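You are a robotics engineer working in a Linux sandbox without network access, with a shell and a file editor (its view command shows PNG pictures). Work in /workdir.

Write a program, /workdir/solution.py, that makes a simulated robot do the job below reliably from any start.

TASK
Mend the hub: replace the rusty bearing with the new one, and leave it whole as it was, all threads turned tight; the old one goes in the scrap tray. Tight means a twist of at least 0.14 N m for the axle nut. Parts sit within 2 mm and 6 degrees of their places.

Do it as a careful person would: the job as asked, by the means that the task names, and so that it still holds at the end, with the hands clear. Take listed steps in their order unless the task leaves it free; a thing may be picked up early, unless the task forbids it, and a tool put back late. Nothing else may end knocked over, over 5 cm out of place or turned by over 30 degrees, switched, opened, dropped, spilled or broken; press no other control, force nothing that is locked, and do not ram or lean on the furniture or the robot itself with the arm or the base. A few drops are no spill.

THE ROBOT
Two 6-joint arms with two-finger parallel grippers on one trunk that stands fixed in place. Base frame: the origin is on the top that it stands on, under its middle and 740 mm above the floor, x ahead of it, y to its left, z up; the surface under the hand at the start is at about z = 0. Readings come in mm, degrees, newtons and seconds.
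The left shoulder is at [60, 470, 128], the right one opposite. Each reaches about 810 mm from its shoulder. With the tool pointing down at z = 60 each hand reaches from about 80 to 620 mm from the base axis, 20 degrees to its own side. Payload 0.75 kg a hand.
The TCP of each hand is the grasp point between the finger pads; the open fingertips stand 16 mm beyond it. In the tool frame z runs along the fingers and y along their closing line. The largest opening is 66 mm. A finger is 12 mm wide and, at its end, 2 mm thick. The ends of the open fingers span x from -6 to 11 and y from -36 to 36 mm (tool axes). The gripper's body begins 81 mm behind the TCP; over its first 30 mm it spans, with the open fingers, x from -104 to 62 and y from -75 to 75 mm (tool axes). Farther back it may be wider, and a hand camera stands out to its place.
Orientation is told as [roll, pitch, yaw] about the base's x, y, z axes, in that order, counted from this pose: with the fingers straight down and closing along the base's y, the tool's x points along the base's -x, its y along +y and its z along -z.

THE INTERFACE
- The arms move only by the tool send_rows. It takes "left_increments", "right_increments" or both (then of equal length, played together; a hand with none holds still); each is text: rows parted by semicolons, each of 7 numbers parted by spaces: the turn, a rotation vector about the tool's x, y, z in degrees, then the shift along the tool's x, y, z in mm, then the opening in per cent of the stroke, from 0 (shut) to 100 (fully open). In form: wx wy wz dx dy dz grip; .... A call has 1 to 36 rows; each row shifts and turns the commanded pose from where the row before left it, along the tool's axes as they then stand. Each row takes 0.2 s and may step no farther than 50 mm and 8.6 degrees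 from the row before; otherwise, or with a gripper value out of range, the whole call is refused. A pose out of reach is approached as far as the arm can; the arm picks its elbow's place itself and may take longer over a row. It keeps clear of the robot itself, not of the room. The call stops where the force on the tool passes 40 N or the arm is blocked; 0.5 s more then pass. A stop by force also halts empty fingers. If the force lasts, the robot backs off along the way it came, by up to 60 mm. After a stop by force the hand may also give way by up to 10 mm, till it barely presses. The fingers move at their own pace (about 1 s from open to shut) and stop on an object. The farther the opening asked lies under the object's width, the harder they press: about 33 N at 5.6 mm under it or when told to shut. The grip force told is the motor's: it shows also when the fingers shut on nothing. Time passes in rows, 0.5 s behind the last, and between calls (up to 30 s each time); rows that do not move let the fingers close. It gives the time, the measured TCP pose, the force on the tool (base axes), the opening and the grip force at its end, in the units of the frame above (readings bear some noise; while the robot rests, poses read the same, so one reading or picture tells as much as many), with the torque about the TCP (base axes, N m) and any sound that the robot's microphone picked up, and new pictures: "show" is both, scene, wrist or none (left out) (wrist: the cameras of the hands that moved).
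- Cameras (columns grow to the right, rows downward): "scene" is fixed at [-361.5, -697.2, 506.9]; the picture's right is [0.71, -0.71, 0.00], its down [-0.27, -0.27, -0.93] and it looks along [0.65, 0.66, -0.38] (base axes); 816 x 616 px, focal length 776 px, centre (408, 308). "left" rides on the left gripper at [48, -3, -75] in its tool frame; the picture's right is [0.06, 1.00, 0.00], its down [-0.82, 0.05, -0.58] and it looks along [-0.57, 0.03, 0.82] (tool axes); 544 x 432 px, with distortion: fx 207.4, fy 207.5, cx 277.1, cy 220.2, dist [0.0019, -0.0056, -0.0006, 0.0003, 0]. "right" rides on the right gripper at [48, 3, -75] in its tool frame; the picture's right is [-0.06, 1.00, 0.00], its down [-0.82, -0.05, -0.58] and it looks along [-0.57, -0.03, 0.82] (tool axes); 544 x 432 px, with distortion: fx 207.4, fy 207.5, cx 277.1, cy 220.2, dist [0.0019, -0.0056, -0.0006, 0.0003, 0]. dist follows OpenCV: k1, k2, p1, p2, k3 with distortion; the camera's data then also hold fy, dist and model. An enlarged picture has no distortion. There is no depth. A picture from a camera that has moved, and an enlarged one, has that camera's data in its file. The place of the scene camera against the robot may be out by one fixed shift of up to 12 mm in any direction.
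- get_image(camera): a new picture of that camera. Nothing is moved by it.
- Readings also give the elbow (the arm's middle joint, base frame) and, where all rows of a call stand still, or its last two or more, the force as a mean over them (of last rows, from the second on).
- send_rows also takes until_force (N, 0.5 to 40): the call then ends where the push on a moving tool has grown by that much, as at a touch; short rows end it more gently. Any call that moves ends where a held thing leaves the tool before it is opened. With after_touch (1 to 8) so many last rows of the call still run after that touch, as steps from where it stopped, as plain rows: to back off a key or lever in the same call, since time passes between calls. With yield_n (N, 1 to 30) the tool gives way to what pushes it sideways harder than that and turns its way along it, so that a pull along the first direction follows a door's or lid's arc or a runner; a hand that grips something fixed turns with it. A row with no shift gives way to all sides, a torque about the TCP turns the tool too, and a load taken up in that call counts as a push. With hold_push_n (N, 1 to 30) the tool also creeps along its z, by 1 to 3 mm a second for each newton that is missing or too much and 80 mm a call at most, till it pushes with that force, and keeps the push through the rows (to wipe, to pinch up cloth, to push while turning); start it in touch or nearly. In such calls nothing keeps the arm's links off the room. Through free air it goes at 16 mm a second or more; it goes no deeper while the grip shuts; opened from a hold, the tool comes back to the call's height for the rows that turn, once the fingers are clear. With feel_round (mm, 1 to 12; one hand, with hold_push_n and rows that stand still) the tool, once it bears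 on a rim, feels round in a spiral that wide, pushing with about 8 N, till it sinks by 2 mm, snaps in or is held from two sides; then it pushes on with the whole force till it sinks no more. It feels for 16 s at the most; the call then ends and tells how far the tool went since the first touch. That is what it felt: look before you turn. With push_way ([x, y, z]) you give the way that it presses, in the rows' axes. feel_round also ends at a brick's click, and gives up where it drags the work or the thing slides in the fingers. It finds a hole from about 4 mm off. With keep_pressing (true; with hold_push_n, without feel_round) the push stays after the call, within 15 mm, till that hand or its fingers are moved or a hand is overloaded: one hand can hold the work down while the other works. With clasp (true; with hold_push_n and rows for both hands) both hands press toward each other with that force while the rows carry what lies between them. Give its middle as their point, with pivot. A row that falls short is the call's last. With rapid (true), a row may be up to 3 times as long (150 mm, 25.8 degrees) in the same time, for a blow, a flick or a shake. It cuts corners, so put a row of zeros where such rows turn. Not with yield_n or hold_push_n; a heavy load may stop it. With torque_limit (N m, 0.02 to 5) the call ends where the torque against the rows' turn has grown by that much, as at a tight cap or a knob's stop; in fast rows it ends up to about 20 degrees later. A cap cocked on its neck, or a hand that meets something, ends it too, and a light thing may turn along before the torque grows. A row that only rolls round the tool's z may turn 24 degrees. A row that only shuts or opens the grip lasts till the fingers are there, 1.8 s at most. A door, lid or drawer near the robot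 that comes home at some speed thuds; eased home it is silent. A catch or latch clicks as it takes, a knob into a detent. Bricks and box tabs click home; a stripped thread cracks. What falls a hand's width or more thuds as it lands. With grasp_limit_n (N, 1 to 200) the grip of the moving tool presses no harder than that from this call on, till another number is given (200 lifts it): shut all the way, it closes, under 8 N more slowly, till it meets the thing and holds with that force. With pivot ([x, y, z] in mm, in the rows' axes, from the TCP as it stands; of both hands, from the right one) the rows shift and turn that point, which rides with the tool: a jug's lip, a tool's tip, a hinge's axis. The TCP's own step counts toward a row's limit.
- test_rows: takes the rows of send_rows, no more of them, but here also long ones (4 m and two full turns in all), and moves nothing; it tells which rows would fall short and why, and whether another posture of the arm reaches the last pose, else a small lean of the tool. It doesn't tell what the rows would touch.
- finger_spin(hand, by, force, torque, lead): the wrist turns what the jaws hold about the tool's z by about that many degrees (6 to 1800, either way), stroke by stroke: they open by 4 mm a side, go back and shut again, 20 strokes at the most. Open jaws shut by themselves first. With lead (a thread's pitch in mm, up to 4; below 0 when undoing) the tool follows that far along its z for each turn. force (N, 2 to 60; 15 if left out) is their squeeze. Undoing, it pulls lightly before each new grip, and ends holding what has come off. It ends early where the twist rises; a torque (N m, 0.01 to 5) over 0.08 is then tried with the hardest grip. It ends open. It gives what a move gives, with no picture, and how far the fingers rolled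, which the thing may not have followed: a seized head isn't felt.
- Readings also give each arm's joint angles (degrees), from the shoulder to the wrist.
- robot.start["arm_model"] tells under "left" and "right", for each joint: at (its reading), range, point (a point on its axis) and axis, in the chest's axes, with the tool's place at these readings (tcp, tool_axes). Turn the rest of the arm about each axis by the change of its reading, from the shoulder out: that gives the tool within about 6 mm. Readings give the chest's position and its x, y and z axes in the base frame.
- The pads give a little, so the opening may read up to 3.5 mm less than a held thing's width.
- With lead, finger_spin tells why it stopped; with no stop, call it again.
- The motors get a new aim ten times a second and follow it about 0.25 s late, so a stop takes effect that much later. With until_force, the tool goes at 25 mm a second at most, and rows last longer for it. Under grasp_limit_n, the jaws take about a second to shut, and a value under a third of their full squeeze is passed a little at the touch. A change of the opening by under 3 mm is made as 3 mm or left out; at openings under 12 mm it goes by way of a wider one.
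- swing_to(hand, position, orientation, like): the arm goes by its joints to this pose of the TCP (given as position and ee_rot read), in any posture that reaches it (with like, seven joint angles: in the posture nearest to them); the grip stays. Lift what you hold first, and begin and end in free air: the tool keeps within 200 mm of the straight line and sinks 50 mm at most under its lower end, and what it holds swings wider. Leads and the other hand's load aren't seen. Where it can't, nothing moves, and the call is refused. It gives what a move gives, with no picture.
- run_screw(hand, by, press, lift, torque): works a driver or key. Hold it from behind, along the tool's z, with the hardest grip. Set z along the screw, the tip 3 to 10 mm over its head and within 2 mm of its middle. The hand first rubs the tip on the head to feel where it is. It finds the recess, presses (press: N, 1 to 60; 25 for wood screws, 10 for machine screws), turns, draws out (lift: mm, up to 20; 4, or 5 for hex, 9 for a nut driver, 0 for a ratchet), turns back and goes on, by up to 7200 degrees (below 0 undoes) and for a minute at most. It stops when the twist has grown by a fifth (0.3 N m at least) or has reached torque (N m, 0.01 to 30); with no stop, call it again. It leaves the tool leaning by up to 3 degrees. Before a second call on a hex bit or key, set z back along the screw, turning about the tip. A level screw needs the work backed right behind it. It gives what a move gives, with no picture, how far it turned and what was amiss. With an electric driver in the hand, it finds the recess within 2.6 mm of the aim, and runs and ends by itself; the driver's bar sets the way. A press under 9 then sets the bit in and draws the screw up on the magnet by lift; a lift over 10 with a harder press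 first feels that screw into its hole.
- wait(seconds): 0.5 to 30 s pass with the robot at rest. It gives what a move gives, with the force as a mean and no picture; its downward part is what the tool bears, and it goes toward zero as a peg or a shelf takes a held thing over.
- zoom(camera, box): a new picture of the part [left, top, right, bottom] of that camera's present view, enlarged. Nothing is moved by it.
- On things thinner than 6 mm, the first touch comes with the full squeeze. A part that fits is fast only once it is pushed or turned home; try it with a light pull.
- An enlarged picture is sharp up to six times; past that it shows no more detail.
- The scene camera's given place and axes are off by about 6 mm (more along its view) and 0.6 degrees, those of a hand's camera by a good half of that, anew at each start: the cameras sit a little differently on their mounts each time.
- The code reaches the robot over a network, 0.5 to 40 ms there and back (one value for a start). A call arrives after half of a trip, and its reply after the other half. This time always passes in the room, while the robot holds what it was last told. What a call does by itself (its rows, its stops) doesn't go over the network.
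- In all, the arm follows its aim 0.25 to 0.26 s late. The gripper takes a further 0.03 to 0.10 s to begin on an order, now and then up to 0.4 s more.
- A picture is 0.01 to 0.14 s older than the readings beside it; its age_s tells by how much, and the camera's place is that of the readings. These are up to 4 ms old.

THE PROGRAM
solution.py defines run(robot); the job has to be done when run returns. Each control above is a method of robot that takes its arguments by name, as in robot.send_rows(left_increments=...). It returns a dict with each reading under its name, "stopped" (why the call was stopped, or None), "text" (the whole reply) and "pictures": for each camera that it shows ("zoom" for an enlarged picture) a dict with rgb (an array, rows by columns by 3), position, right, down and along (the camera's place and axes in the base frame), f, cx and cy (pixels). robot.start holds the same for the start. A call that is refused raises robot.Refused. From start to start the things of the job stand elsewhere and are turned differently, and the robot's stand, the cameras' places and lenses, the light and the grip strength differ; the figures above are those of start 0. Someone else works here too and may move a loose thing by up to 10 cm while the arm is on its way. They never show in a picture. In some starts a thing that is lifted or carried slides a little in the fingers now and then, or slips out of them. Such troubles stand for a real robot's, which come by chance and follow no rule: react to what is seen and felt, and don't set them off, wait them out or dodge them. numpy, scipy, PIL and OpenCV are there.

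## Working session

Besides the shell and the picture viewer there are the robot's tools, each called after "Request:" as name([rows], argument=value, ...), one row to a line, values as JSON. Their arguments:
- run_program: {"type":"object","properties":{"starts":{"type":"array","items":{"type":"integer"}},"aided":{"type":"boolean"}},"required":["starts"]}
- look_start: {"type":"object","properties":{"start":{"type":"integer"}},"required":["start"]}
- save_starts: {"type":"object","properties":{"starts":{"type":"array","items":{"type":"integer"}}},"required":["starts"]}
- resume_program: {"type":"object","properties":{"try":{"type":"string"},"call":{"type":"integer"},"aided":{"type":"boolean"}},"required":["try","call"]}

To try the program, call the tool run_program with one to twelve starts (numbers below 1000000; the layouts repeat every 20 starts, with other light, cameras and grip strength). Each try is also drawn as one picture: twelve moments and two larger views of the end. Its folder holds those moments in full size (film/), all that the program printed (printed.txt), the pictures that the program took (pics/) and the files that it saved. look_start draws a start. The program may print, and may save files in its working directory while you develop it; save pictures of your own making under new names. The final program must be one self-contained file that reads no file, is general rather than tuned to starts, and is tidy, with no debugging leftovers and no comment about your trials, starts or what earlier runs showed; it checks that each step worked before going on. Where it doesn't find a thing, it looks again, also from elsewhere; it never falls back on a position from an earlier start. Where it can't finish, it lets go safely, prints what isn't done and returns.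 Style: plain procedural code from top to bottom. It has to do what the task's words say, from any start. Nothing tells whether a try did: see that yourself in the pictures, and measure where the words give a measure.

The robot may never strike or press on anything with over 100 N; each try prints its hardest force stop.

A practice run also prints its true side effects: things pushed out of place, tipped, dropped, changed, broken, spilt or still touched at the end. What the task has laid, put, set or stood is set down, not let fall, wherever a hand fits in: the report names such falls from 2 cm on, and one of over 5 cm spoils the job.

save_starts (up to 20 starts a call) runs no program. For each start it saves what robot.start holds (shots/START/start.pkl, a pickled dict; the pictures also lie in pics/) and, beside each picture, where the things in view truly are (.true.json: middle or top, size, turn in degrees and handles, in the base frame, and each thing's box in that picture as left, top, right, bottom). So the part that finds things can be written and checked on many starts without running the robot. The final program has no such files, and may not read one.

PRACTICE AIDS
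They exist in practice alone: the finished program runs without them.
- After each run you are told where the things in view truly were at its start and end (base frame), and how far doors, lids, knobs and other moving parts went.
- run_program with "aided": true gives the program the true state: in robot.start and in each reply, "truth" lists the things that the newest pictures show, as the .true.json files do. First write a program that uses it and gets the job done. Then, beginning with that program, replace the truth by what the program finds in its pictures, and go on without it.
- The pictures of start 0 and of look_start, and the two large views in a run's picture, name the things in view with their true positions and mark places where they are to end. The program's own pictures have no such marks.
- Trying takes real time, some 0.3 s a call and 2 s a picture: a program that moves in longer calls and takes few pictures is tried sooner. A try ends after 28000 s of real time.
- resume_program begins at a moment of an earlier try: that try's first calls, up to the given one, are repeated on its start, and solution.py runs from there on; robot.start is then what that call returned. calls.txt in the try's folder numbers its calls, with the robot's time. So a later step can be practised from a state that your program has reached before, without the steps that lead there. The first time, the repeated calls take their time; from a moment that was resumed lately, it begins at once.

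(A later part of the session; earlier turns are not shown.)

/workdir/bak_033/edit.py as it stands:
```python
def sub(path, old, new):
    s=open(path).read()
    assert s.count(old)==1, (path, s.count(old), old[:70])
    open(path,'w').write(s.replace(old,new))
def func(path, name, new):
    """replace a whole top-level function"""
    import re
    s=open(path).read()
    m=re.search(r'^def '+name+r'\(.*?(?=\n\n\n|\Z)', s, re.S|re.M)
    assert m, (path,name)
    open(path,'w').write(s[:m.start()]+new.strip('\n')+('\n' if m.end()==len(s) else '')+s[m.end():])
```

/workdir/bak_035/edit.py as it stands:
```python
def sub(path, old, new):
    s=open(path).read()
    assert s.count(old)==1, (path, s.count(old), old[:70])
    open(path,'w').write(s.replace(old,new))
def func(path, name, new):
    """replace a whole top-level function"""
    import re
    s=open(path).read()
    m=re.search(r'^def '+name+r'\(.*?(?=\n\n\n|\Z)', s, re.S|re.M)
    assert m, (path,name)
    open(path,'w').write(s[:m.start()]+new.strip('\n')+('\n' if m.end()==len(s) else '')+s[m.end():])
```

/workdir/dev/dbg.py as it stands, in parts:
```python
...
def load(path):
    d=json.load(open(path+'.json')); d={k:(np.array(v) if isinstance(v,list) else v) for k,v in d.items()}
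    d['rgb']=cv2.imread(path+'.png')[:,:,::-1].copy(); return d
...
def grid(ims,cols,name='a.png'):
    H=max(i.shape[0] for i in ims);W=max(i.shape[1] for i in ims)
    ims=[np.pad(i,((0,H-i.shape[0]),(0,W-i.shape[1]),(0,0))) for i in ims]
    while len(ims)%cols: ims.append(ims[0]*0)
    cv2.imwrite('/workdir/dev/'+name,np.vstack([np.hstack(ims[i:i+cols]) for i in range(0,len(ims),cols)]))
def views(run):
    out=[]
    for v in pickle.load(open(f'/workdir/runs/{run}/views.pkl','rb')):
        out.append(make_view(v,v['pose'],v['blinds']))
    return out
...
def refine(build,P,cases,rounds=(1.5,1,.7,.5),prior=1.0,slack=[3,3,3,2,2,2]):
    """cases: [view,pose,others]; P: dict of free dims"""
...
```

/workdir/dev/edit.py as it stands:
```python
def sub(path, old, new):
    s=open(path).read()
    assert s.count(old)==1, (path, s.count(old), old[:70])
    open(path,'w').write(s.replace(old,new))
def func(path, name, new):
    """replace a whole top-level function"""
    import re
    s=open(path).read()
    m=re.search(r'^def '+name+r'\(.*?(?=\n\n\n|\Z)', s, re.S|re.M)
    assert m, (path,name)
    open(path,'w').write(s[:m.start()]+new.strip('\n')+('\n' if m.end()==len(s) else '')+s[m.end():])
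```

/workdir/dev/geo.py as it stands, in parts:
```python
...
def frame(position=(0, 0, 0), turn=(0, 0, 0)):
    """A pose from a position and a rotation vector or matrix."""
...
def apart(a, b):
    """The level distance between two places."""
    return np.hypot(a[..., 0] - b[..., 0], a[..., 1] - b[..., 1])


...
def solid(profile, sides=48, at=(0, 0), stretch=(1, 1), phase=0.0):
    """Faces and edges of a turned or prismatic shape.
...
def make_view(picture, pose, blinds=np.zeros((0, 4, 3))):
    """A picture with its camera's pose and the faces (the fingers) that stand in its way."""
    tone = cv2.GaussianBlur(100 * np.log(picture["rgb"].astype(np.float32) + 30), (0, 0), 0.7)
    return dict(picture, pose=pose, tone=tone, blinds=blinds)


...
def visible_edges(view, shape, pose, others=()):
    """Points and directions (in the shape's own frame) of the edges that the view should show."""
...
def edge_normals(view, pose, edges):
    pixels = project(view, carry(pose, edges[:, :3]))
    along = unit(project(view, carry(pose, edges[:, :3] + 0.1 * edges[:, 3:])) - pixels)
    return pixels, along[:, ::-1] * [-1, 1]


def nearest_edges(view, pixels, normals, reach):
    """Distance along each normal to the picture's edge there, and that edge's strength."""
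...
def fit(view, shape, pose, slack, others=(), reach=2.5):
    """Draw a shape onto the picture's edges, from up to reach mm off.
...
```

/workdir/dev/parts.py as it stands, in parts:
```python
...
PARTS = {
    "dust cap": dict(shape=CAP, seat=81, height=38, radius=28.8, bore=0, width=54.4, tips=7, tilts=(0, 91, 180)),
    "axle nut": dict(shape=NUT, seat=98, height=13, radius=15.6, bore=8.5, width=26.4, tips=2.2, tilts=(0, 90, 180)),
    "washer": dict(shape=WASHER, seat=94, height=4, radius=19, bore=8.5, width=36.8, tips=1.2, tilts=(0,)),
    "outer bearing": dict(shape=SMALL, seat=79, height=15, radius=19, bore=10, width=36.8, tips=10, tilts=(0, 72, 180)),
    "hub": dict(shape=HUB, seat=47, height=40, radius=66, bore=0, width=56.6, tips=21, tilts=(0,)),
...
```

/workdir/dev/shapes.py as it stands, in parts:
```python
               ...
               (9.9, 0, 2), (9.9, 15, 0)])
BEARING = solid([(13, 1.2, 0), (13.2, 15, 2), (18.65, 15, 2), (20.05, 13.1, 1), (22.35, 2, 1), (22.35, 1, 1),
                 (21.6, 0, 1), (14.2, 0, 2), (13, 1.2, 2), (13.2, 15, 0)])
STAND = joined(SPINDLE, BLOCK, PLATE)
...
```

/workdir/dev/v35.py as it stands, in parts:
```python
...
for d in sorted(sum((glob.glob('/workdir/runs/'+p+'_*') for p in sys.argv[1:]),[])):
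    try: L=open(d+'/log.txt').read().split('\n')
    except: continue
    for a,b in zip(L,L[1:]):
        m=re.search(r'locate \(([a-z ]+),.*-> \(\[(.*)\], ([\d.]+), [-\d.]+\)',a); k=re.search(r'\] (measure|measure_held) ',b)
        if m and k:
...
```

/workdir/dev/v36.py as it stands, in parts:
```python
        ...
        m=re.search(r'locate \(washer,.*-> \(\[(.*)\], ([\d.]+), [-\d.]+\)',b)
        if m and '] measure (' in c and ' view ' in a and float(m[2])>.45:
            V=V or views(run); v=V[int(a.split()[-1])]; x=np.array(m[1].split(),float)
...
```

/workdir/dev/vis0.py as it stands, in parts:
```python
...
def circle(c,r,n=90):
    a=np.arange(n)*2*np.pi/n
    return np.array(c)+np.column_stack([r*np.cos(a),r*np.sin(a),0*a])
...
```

```bash
cd /workdir/dev; cat > v37.py <<'E'
from dbg import *
from job import *
import glob,os,re,sys
name,lo,hi,zlo,zhi=sys.argv[1],*map(float,sys.argv[2:6])
R=[]
for d in sorted(glob.glob('/workdir/runs/0[23][0459]_start[23]*')):
    run=os.path.basename(d)
    if run[:3] not in('029','030','034','035'): continue
    L=open(d+'/log.txt').read().split('\n')
    for a,b,c in zip(L,L[1:],L[2:]):
        m=re.search(r'locate \('+name+r',.*-> \(\[(.*)\], ([\d.]+), [-\d.]+\)',b)
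        if m and '] measure (' in c and ' view ' in a and lo<float(m[2])<hi and zlo<float(m[1].split()[2])<zhi:
            R.append((float(m[2]),run,int(a.split()[-1]),np.array(m[1].split(),float),c.split('] ',1)[1][:32]))
R.sort(key=lambda e:e[0]); ims=[]; seen=set()
for s,run,k,x,c in R:
    if run in seen or len(ims)>=6: continue
    seen.add(run); v=views(run)[k]; sh=PARTS[name]['shape']; q=frame(x[:3],(-x[4],x[3],0))@frame(turn=(0,0,x[5])); print(s,run,k,x,c,'dist',np.linalg.norm(q[:3,3]-v['pose'][:3,3]).round())
    oth=[(STAND,frame((*x[:2],0)))] if x[2]>38 else []
    e=visible_edges(v,sh,q,oth); px,nn=edge_normals(v,q,e); sc=v['f']/np.linalg.norm(q[:3,3]-v['pose'][:3,3]); last=max(1.2,.45*sc); off,st=nearest_edges(v,px,nn,last)
    im=cv2.resize(v['rgb'][:,:,::-1],None,fx=1.6,fy=1.6,interpolation=2); im=(255*(im/255)**.7).astype(np.uint8)
    for p,o,t in zip((px+.5)*1.6-.5,off,st): cv2.circle(im,tuple(np.round(p).astype(int)),2,(255,0,0) if t<5 else (0,255,0) if abs(o)<.55*last else (0,0,255),-1)
    ims.append(cv2.getRectSubPix(im,(480,440),tuple((px.max(0)+px.min(0))*.8)))
grid(ims,3)
E
python v37.py washer 0.3 0.6 85 99
```

```text
0.58 029_start308 38 [ 175.27 -100.15   92.36   -0.38    5.06   -3.16] measure (washer, 3)  -> True dist 111.0
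```

View /workdir/dev/a.png

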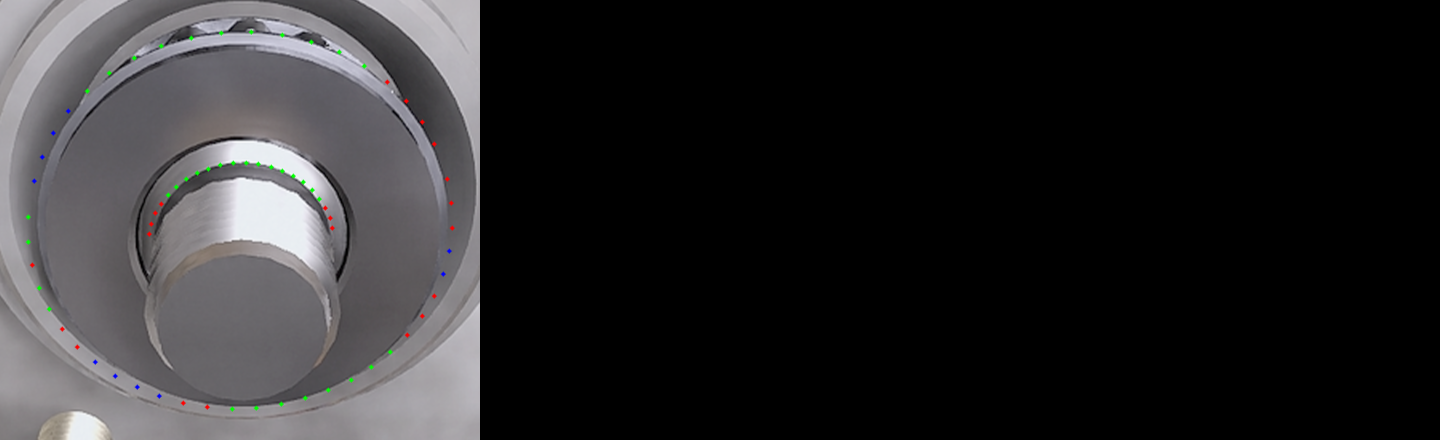

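```bash
cd /workdir/dev; python v37.py "new bearing" 0.3 0.58 -3 3
```

```text
0.43 035_start386 140 [ 259.49 -200.3    -0.22   -0.4    -0.46   -1.79] measure (new bearing, 8)  -> Fal dist 145.0
0.44 029_start308 120 [  61.99 -154.33   -0.29    1.07   -0.23   -4.3 ] measure (new bearing, 8)  -> Fal dist 145.0
0.45 030_start321 64 [   2.83 -132.56    1.17    1.63    0.07   -2.07] measure (new bearing, 8)  -> Tru dist 143.0
0.47 034_start381 143 [   2.36 -133.49    0.8     1.04    0.28   -0.69] measure (new bearing, 3)  -> Tru dist 110.0
0.5 029_start314 52 [ 231.9  -292.41   -0.67    1.43    0.53    3.98] measure (new bearing, 8)  -> Tru dist 136.0
0.51 029_start309 56 [282.32 -74.5   -0.14   0.08  -0.56  -2.01] measure (new bearing, 8)  -> Tru dist 141.0
```

View /workdir/dev/a.png

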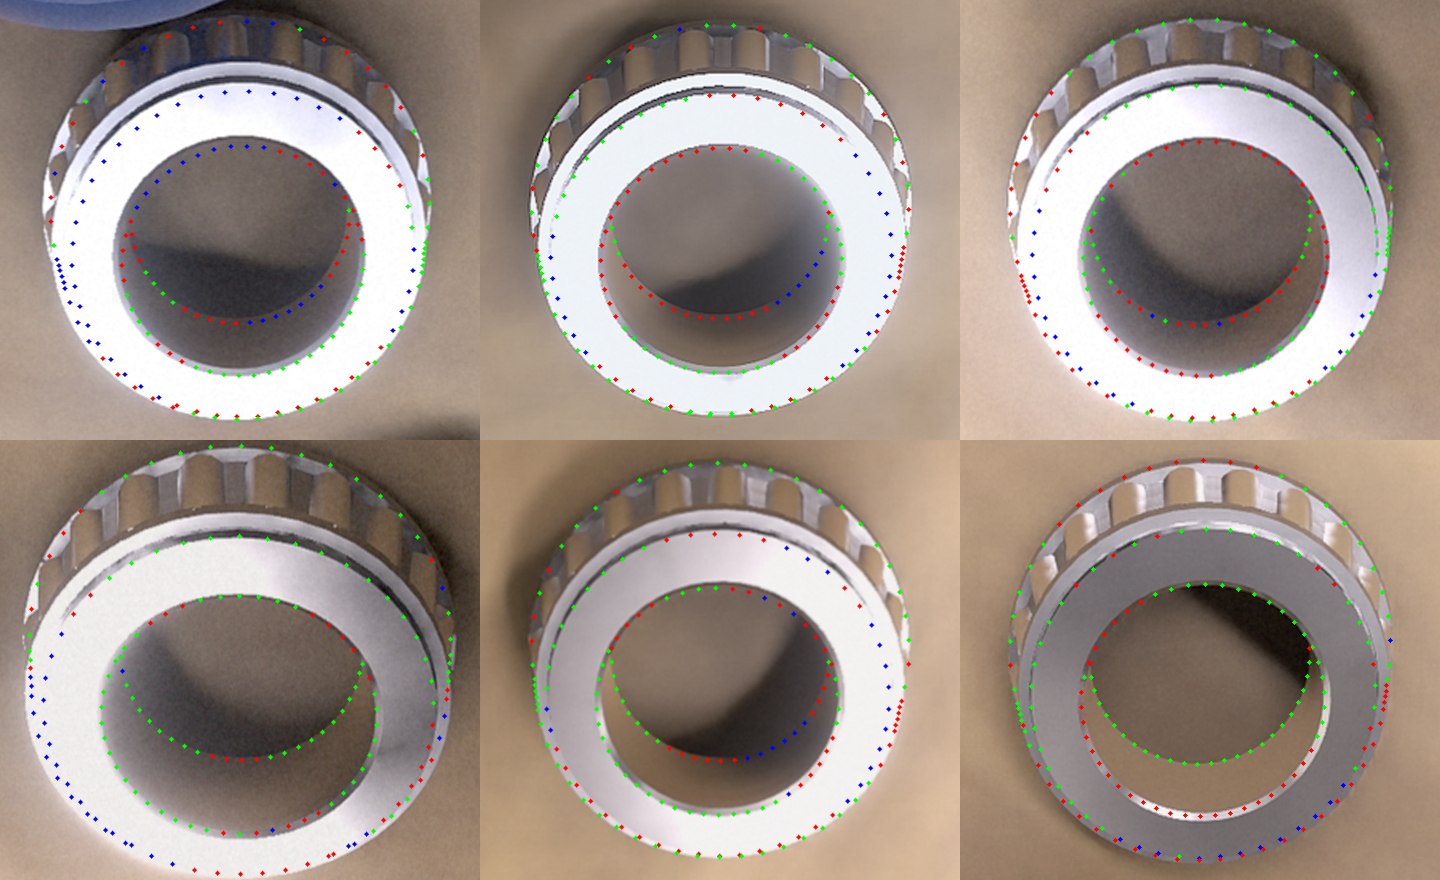

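```bash
cd /workdir/dev; cat > v38.py <<'E'
from dbg import *
from job import *
import glob,os,re,sys
C=[]
for d in sorted(glob.glob('/workdir/runs/0[23][0459]_start[23]*')):
    run=os.path.basename(d)
    if run[:3] not in('029','030','034','035'): continue
    L=open(d+'/log.txt').read().split('\n'); V=None
    for a,b,c in zip(L,L[1:],L[2:]):
        m=re.search(r'locate \((new|rusty) bearing,.*-> \(\[(.*)\], ([\d.]+), [-\d.]+\)',b)
        if m and '] measure (' in c and ' view ' in a and float(m[3])>.4:
            x=np.array(m[2].split(),float)
            if np.abs(x[3:5]).max()>4 or 9<x[2]<36: continue
            V=V or views(run); v=V[int(a.split()[-1])]
            C.append([{k:v[k] for k in v if k not in('truth','tone')},frame(x[:3],(-x[4],x[3],0)),[(STAND,frame((*x[:2],0)))] if x[2]>38 else [],m[1]+('S' if x[2]>38 else 'T')])
pickle.dump(C,open('/tmp/bear.pkl','wb')); print(len(C))
E
python v38.py; cat > v39.py <<'E'
from dbg import *
from job import *
C=pickle.load(open('/tmp/bear.pkl','rb'))
for c in C: c[0]=make_view(c[0],c[0]['pose'],c[0]['blinds'])
def rate(S):
    for g in ('newT','newS','rustyS','rustyT'):
        r=np.array([fit(c[0],S,c[1],[3,3,.4,.8,.8,3],c[2],reach=1.8)[1:] for c in C if c[3]==g]); print('  ',g,len(r),np.percentile(r[:,0],[0,10,50,90]).round(2),np.median(r[:,1]),end=';')
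    print()
rate(BEARING)
def mk(k1,k2):
    return lambda P: solid([(P['b'],1.2,0),(P['b'],P['hb'],k1),(P['c'],15,2),(P['t'],15,k2),(P['g'],P['hg'],1),(P['w'],2,1),(P['w'],1,1),(21.6,0,1),(14.2,0,2),(P['b'],1.2,2),(P['b'],P['hb'],0)])
for k1,k2 in ((1,2),(1,1)):
    cases=[[c[0],c[1].copy(),c[2]] for c in C[::3]]
    P=refine(mk(k1,k2),dict(b=13,hb=14.3,c=13.7,t=18.65,g=20.05,hg=13.1,w=22.35),cases,rounds=(1,.7,.5),slack=[2,2,.5,.7,.7,2])
    rate(mk(k1,k2)(P))
E
time python v39.py
```

```text
268
   newT 127 [0.37 0.59 0.68 0.76] 182.0;   newS 30 [0.85 0.86 0.89 0.92] 124.0;   rustyS 72 [0.61 0.69 0.78 0.85] 119.5;   rustyT 39 [0.54 0.61 0.67 0.75] 180.0;
q=0.79 b=12.96 hb=13.39 c=13.55 t=18.71 g=20.28 hg=12.74 w=22.28
q=0.84 b=12.92 hb=12.91 c=13.54 t=18.69 g=20.30 hg=12.78 w=22.26
q=0.85 b=12.87 hb=12.46 c=13.56 t=18.67 g=20.27 hg=12.93 w=22.26
   sd b=0.01 hb=0.10 c=0.01 t=0.01 g=0.03 hg=0.07 w=0.01
   newT 127 [0.57 0.76 0.85 0.92] 196.0;   newS 30 [0.78 0.83 0.88 0.9 ] 144.0;   rustyS 72 [0.75 0.79 0.84 0.87] 133.5;   rustyT 39 [0.63 0.77 0.85 0.91] 191.0;
q=0.80 b=12.98 hb=13.45 c=13.55 t=18.79 g=20.25 hg=12.91 w=22.28
q=0.86 b=12.95 hb=12.97 c=13.54 t=18.81 g=20.24 hg=13.05 w=22.26
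q=0.87 b=12.91 hb=12.43 c=13.55 t=18.80 g=20.20 hg=13.20 w=22.27
   sd b=0.01 hb=0.10 c=0.01 t=0.05 g=0.03 hg=0.07 w=0.01
   newT 127 [0.65 0.8  0.86 0.93] 146.0;   newS 30 [0.75 0.85 0.88 0.91] 107.0;   rustyS 72 [0.76 0.83 0.87 0.93] 94.5;   rustyT 39 [0.54 0.63 0.85 0.91] 142.0;
real	0m24.143s
user	0m23.182s
sys	0m0.567s
```

```bash
cd /workdir/dev; python - <<'E'
from edit import *
sub('shapes.py','''BEARING = solid([(13, 1.2, 0), (13.2, 15, 2), (18.65, 15, 2), (20.05, 13.1, 1), (22.35, 2, 1), (22.35, 1, 1),
                 (21.6, 0, 1), (14.2, 0, 2), (13, 1.2, 2), (13.2, 15, 0)])''',
'''BEARING = solid([(12.9, 1.2, 0), (12.9, 12.8, 1), (13.55, 15, 2), (18.7, 15, 2), (20.3, 12.85, 1), (22.27, 2, 1),
                 (22.27, 1, 1), (21.6, 0, 1), (14.2, 0, 2), (12.9, 1.2, 2), (12.9, 12.8, 0)])''')
E
python v37.py "outer bearing" 0.45 0.68 -3 80
```

```text
0.48 035_start388 169 [ 220.91 -173.67    2.3    10.87  -19.63   60.08] measure (outer bearing, 8)  -> T dist 141.0
0.54 029_start318 63 [ -19.88 -287.55    0.13    0.31   -0.7   133.06] measure (outer bearing, 8)  -> T dist 140.0
0.57 035_start370 79 [ 217.51 -209.33   15.07   -1.23   -0.26 -160.39] measure (outer bearing, 8)  -> T dist 124.0
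0.58 034_start376 75 [ 201.39 -194.74   16.08   -0.37   -2.37   -1.92] measure (outer bearing, 8)  -> T dist 126.0
0.58 035_start387 47 [ -18.18 -155.51    0.68    0.31   -0.11   91.2 ] measure (outer bearing, 10)  ->  dist 138.0
0.58 035_start392 74 [ 232.75 -292.87   15.91   -0.47   -2.31    4.12] measure (outer bearing, 8)  -> T dist 133.0
```

View /workdir/dev/a.png

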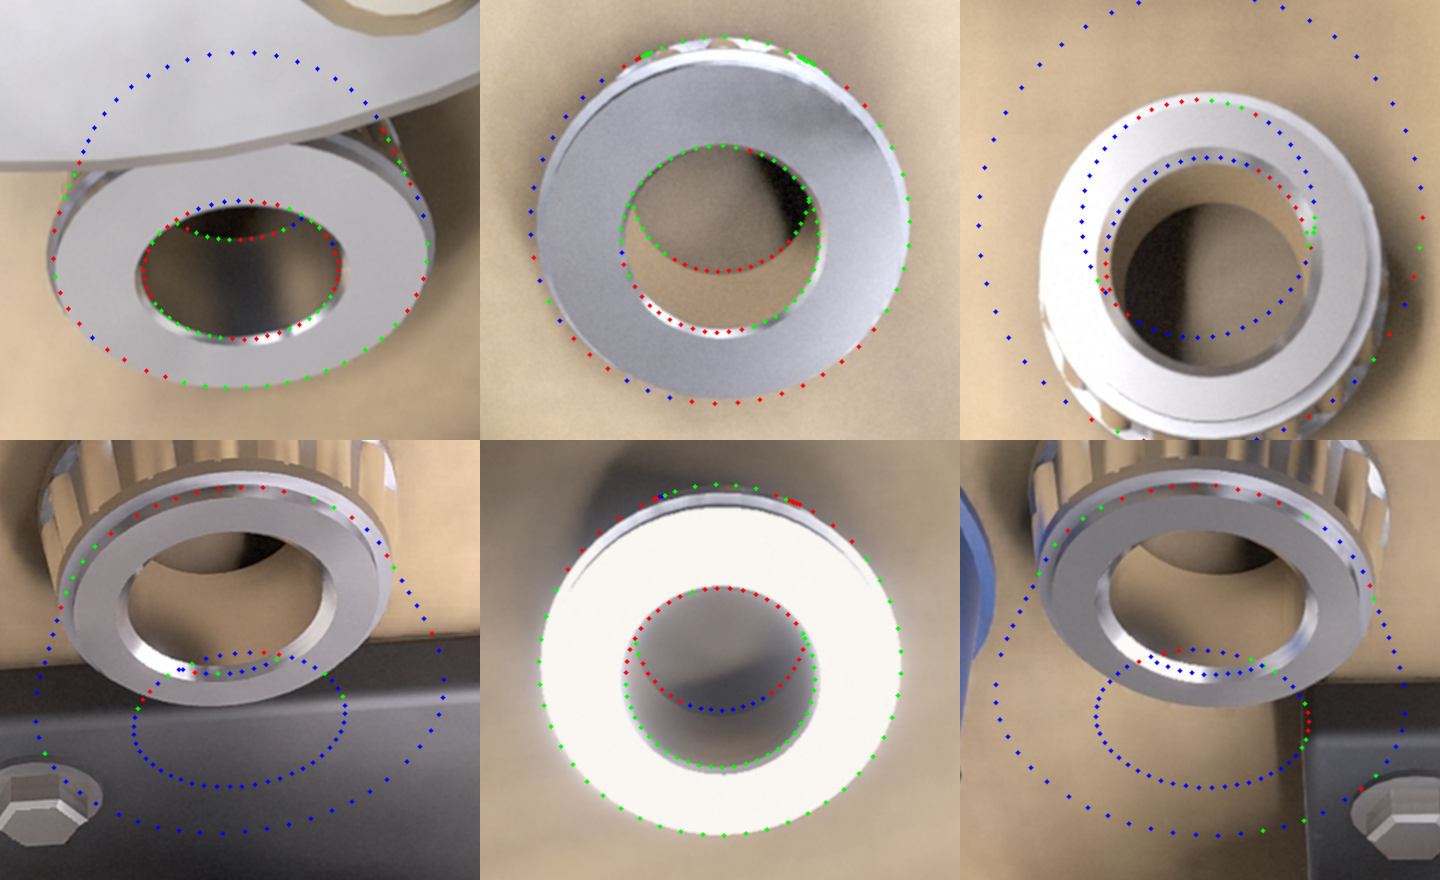

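```bash
cd /workdir/dev; cat > v40.py <<'E'
from dbg import *
from job import *
import glob,os,re,sys
C=[]
for d in sorted(glob.glob('/workdir/runs/0[23][02459]_start[23]*')):
    run=os.path.basename(d)
    if run[:3] not in('029','030','032','034','035'): continue
    L=open(d+'/log.txt').read().split('\n'); V=None
    for a,b,c in zip(L,L[1:],L[2:]):
        m=re.search(r'locate \((outer) bearing,.*-> \(\[(.*)\], ([\d.]+), [-\d.]+\)',b)
        if m and '] measure (' in c and ' view ' in a and float(m[3])>.5:
            x=np.array(m[2].split(),float)
            if np.abs(x[3:5]).max()>4 or 18<x[2]<76 or x[2]>82 or 3<x[2]<13: continue
            V=V or views(run); v=V[int(a.split()[-1])]; p=frame(x[:3],(-x[4],x[3],0))
            if 13<x[2]<18: p=p@frame(turn=(180,0,0))
            if x[2]>70 and apart(x,np.array(v['truth']['trailer hub']['centre']))>20: continue
            C.append([v,p,[(STAND,frame((*x[:2],0))),(HUB,frame((*x[:2],47)))] if x[2]>38 else [],'S' if x[2]>38 else 'I' if x[2]>10 else 'T'])
def rate(S):
    for g in 'TSI':
        r=np.array([fit(c[0],S,c[1],[3,3,.4,.8,.8,3],c[2],reach=1.8)[1:] for c in C if c[3]==g]); print('  ',g,len(r),np.percentile(r[:,0],[0,10,50,90]).round(2),np.median(r[:,1]),end=';')
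    print()
rate(SMALL)
def mk(k1):
    return lambda P: solid([(P['b'],P['h0'],0),(P['b'],P['hb'],1),(P['c'],15,2),(P['t'],15,1),(P['w'],P['hw'],1),(P['w'],P['hx'],1),(P['g'],P['hg'],1),(P['f'],0,2),(P['d'],0,2),(P['b'],P['h0'],k1),(P['b'],P['hb'],0)])
for k1 in (1,2):
    cases=[[c[0],c[1].copy(),c[2]] for i,c in enumerate(C) if i%3==0 or c[3]=='I']
    P=refine(mk(k1),dict(b=9.7,h0=.9,hb=14.1,c=10.4,d=10.5,t=18.2,w=19,hw=14.2,hx=12.8,g=16.6,hg=1.9,f=15.2),cases,rounds=(1,.7,.5),slack=[2,2,.5,.7,.7,2],prior=.3)
    rate(mk(k1)(P))
E
time python v40.py
```

```text
   T 135 [0.56 0.69 0.78 0.87] 129.0;   S 107 [0.62 0.79 0.87 0.93] 91.0;   I 14 [0.59 0.62 0.68 0.78] 185.0;
q=0.73 b=9.85 h0=0.83 hb=14.13 c=10.33 d=10.78 t=18.18 w=19.04 hw=13.67 hx=12.64 g=16.69 hg=1.65 f=15.44
q=0.74 b=9.86 h0=0.89 hb=13.83 c=10.31 d=11.07 t=18.09 w=19.06 hw=13.42 hx=12.60 g=16.83 hg=1.78 f=15.48
q=0.79 b=9.86 h0=0.92 hb=13.60 c=10.34 d=11.13 t=18.06 w=19.06 hw=13.27 hx=12.52 g=16.92 hg=1.75 f=15.43
   sd b=0.01 h0=0.06 hb=0.07 c=0.01 d=0.02 t=0.04 w=0.01 hw=0.05 hx=0.10 g=0.04 hg=0.14 f=0.02
   T 135 [0.61 0.71 0.8  0.88] 147.0;   S 107 [0.6  0.67 0.77 0.85] 104.0;   I 14 [0.75 0.75 0.84 0.89] 200.0;
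q=0.74 b=9.81 h0=1.03 hb=13.96 c=10.33 d=10.80 t=18.26 w=19.03 hw=13.68 hx=12.65 g=16.70 hg=1.61 f=15.40
q=0.75 b=9.83 h0=1.06 hb=13.73 c=10.31 d=11.08 t=18.17 w=19.05 hw=13.44 hx=12.64 g=16.84 hg=1.74 f=15.40
q=0.80 b=9.85 h0=1.06 hb=13.61 c=10.33 d=11.14 t=18.12 w=19.06 hw=13.33 hx=12.59 g=16.88 hg=1.60 f=15.39
   sd b=0.01 h0=0.04 hb=0.06 c=0.01 d=0.02 t=0.03 w=0.01 hw=0.05 hx=0.10 g=0.04 hg=0.13 f=0.02
   T 135 [0.59 0.69 0.79 0.88] 149.0;   S 107 [0.55 0.66 0.77 0.84] 106.0;   I 14 [0.78 0.84 0.88 0.92] 230.5;
real	0m37.609s
user	0m34.199s
sys	0m2.146s
```

```bash
cd /workdir/dev; wc -l geo.py shapes.py arm.py survey.py parts.py job.py build.py drive.py edit.py; cat build.py; cat edit.py; cat drive.py; cat ../solution.py
```

```text
  251 geo.py
   43 shapes.py
  250 arm.py
  150 survey.py
  311 parts.py
  553 job.py
    7 build.py
  120 drive.py
   11 edit.py
 1696 total
import re
out=[]
for n in ('geo','shapes','arm','survey','parts','job'):
    s=open(f'/workdir/dev/{n}.py').read()
    s=re.sub(r'^from (geo|shapes|arm|survey|parts) import \*\n','',s,flags=re.M).strip('\n')
    out.append(s)
open('/workdir/solution.py','w').write('\n\n\n'.join(out)+'\n')
def sub(path, old, new):
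    s=open(path).read()
    assert s.count(old)==1, (path, s.count(old), old[:70])
    open(path,'w').write(s.replace(old,new))
def func(path, name, new):
    """replace a whole top-level function"""
    import re
    s=open(path).read()
    m=re.search(r'^def '+name+r'\(.*?(?=\n\n\n|\Z)', s, re.S|re.M)
    assert m, (path,name)
    open(path,'w').write(s[:m.start()]+new.strip('\n')+('\n' if m.end()==len(s) else '')+s[m.end():])
import parts as P, job as J, harness as H
from job import *
W={'dust cap':'cap','axle nut':'nut','washer':'washer','outer bearing':'small','hub':'hub','new bearing':'new','rusty bearing':'rusty'}
def setup(robot):
  robot=H.begin(robot)
  for n in ('sight_unit','measure_mount','locate','checked_spot','lower_on','strangers','seek_at','seek_cocked','perched','seek_on_spindle','find','choose_grip','get_clear','measure','measure_held','screw_down','lay_aside','swinging_spot','redness','grab','lift','park','scrap','press_home','seated','confirm','in_reach','lay_down','take_hold'): H.trace(n)
  for n in ('move','creep','set_grip','roll','haul'): H.trace(n,True)
  def deco(f):
    def g(step,n):
        k=STEPS.index((step,n)); H.WATCH[0]=W[n]
        f(step,n); H.keep(f's{k}')
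    return g
  H.patch('see_through',deco)
  def pr(*a):
    H.say('PRINT',*a,H.tr(H.WATCH[0])); print(f'[{H.N[0]}]',*a,H.tr(H.WATCH[0]))
  J.print=P.print=pr
  return robot
def steps(first=0,last=12):
    for k in range(first,last): J.see_through(*STEPS[k+1])
    print('done')
def whole(robot):
    robot=setup(robot); H.WATCH[0]='new'
    H.guard(lambda: J.run(robot))
def resume(robot,path,first,last=12):
    robot=setup(robot)
    def body():
        H.restore(robot,path); steps(first,last)
    H.guard(body)
def topple(name,invert):
    def swing():
        spot, yaw = J.swinging_spot(name)
        J.haul(name, holding_at(name, spot, yaw)); J.measure_held(name)
        goal = placing(name, spot, leaning(upright((0,0,0), yaw), 50))
        J.move(raised(goal, 25), within=6); J.lay_down(name, goal); J.set_grip(66)
        J.find(name,J.get_clear(name)); print('   toppled',H.tr(W[name]))
    J.park(name,J.swinging_spot(name)[0])
    old=J.choose_grip
    def cg(n):
        things=np.vstack([obstacles(name), work.tall])
        y=max([y for y in grip_yaws(n) if in_reach(grip_pose(n,y,-32))],key=lambda y:min(10,clearance(grip_pose(n,y,-32),66,things))); return y,-32,66
    J.choose_grip=cg; t=PARTS[name]['tips']; PARTS[name]['tips']=min(t,7)
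    try: J.grab(name)
    finally: J.choose_grip=old; PARTS[name]['tips']=t
    J.lift(name); swing()
    if invert and 45<tilt_of(work.poses[name])<135:
        old=J.grip_yaws
        J.grip_yaws=lambda n:[heading(work.poses[n][:3,3])+wrap(azimuth(work.poses[n][:,2])+180-heading(work.poses[n][:3,3]))]
        try: J.grab(name)
        finally: J.grip_yaws=old
        J.lift(name); swing()
    raise RuntimeError('INJECTED '+('invert' if invert else 'lying'))
def drop(name,rng):
    spot, yaw = J.swinging_spot(name)
    J.haul(name, holding_at(name, spot, yaw))
    J.move(leaning(upright(spot+rng.uniform(90,140)*UP,yaw),rng.uniform(20,50)),within=8); J.set_grip(66)
    raise RuntimeError('INJECTED drop')
def injected(robot,modes,names):
    """first time each named part is lifted, it is toppled or dropped"""
    rng=np.random.default_rng(int(abs(robot.start['right_position'][0]*1000+robot.start['right_contact_force'][2]*10)))
    robot=setup(robot); H.WATCH[0]='new'; done=set(); old=J.pick_up
    def pick_up(name):
        old(name)
        if name in names and name not in done:
            done.add(name); m=modes[rng.integers(len(modes))]
            if m=='drop' or name in('washer','outer bearing'): drop(name,rng)
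            else: topple(name,m=='invert')
    J.pick_up=pick_up
    H.guard(lambda: J.run(robot))
def probing(robot):
    """after each step, extra views of the spindle"""
    robot=setup(robot); H.WATCH[0]='new'; old=J.see_through
    def st(step,n):
        old(step,n); k=STEPS.index((step,n))
        if k in (0,12): return
        foot=np.r_[work.axis,0]
        for tag,place,h,size in (('near',foot,CLEAR,150),('far',foot+(-20,-60,0),190,220)):
            J.hover(place,h); J.look(foot+70*UP,size); H.VIEWS[-1]['tag']=(k,tag)
    J.see_through=st
    H.guard(lambda: J.run(robot))
def slipping(robot,chance=1.0,skip=(),tries=7,span=(.1,.8)):
    """let go of the part at a random point of its way; a part that is not recovered is left"""
    import arm
    rng=np.random.default_rng(int(abs(robot.start['right_position'][0]*1000+robot.start['right_contact_force'][2]*10)))
    robot=setup(robot); H.WATCH[0]='new'; old=J.haul; fol=J.follow; done=set(); rows=arm.rows_through; quiet=[]
    def haul(name,goal):
        key=(name,apart(goal[:3,3],work.axis)<15)
        if key in done or name in skip or rng.random()>chance:
            done.add(key); return old(name,goal)
        done.add(key)
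        def cut(poses,*a,**k):
            d=np.array([apart(p[:3,3],work.axis) for p in poses]); aim=rng.uniform(15,120)
            n=int(np.argmin(np.abs(d-aim)))+1
            def opened(ps,grip):
                r=rows(ps,grip).split('; '); return '; '.join(r[:-2]+[' '.join(x.split()[:6]+['100']) for x in r[-2:]])
            arm.rows_through=opened; rig.load=0
            try: fol(poses[:n+1])
            finally: arm.rows_through=rows
            J.set_grip(66); rig.robot.get_image(camera='right'); J.set_grip(0)
            raise RuntimeError(f'INJECTED at r={aim:.0f}')
        J.follow=cut
        try: old(name,goal)
        finally: J.follow=fol
    J.haul=haul
    J.range=lambda *a: range(tries) if a==(14,) and sys._getframe(1).f_code.co_name=='see_through' else range(*a)
    st=J.see_through; lost=[]
    def see(step,name):
        if lost and step is J.put_on: raise RuntimeError('lost '+str(lost))
        if step is J.put_on and chance==1: raise RuntimeError('all off')
        try: st(step,name)
        except RuntimeError:
            lost.append(name); work.poses.pop(name,None); print('LOST',name)
            t=[v for k,v in H.TRUTH.items() if W[name] in k][0]['centre']
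            if apart(np.array(t),work.axis)<85 and t[2]>45: raise RuntimeError('blocked')
    J.see_through=see
    def pr(*a):
        H.say('PRINT',*a,H.tr(H.WATCH[0])); t=' '.join(a)
        if not t.startswith('Stopped'): print(f'[{H.N[0]}]',t.partition(': ')[2][:28],H.tr(H.WATCH[0]))
    J.print=P.print=pr
    H.guard(lambda: J.run(robot))
import sys
import sys
sys.path.insert(0,'/workdir/dev')
import drive
def run(robot):
    drive.slipping(robot,0.55,('hub',))
```

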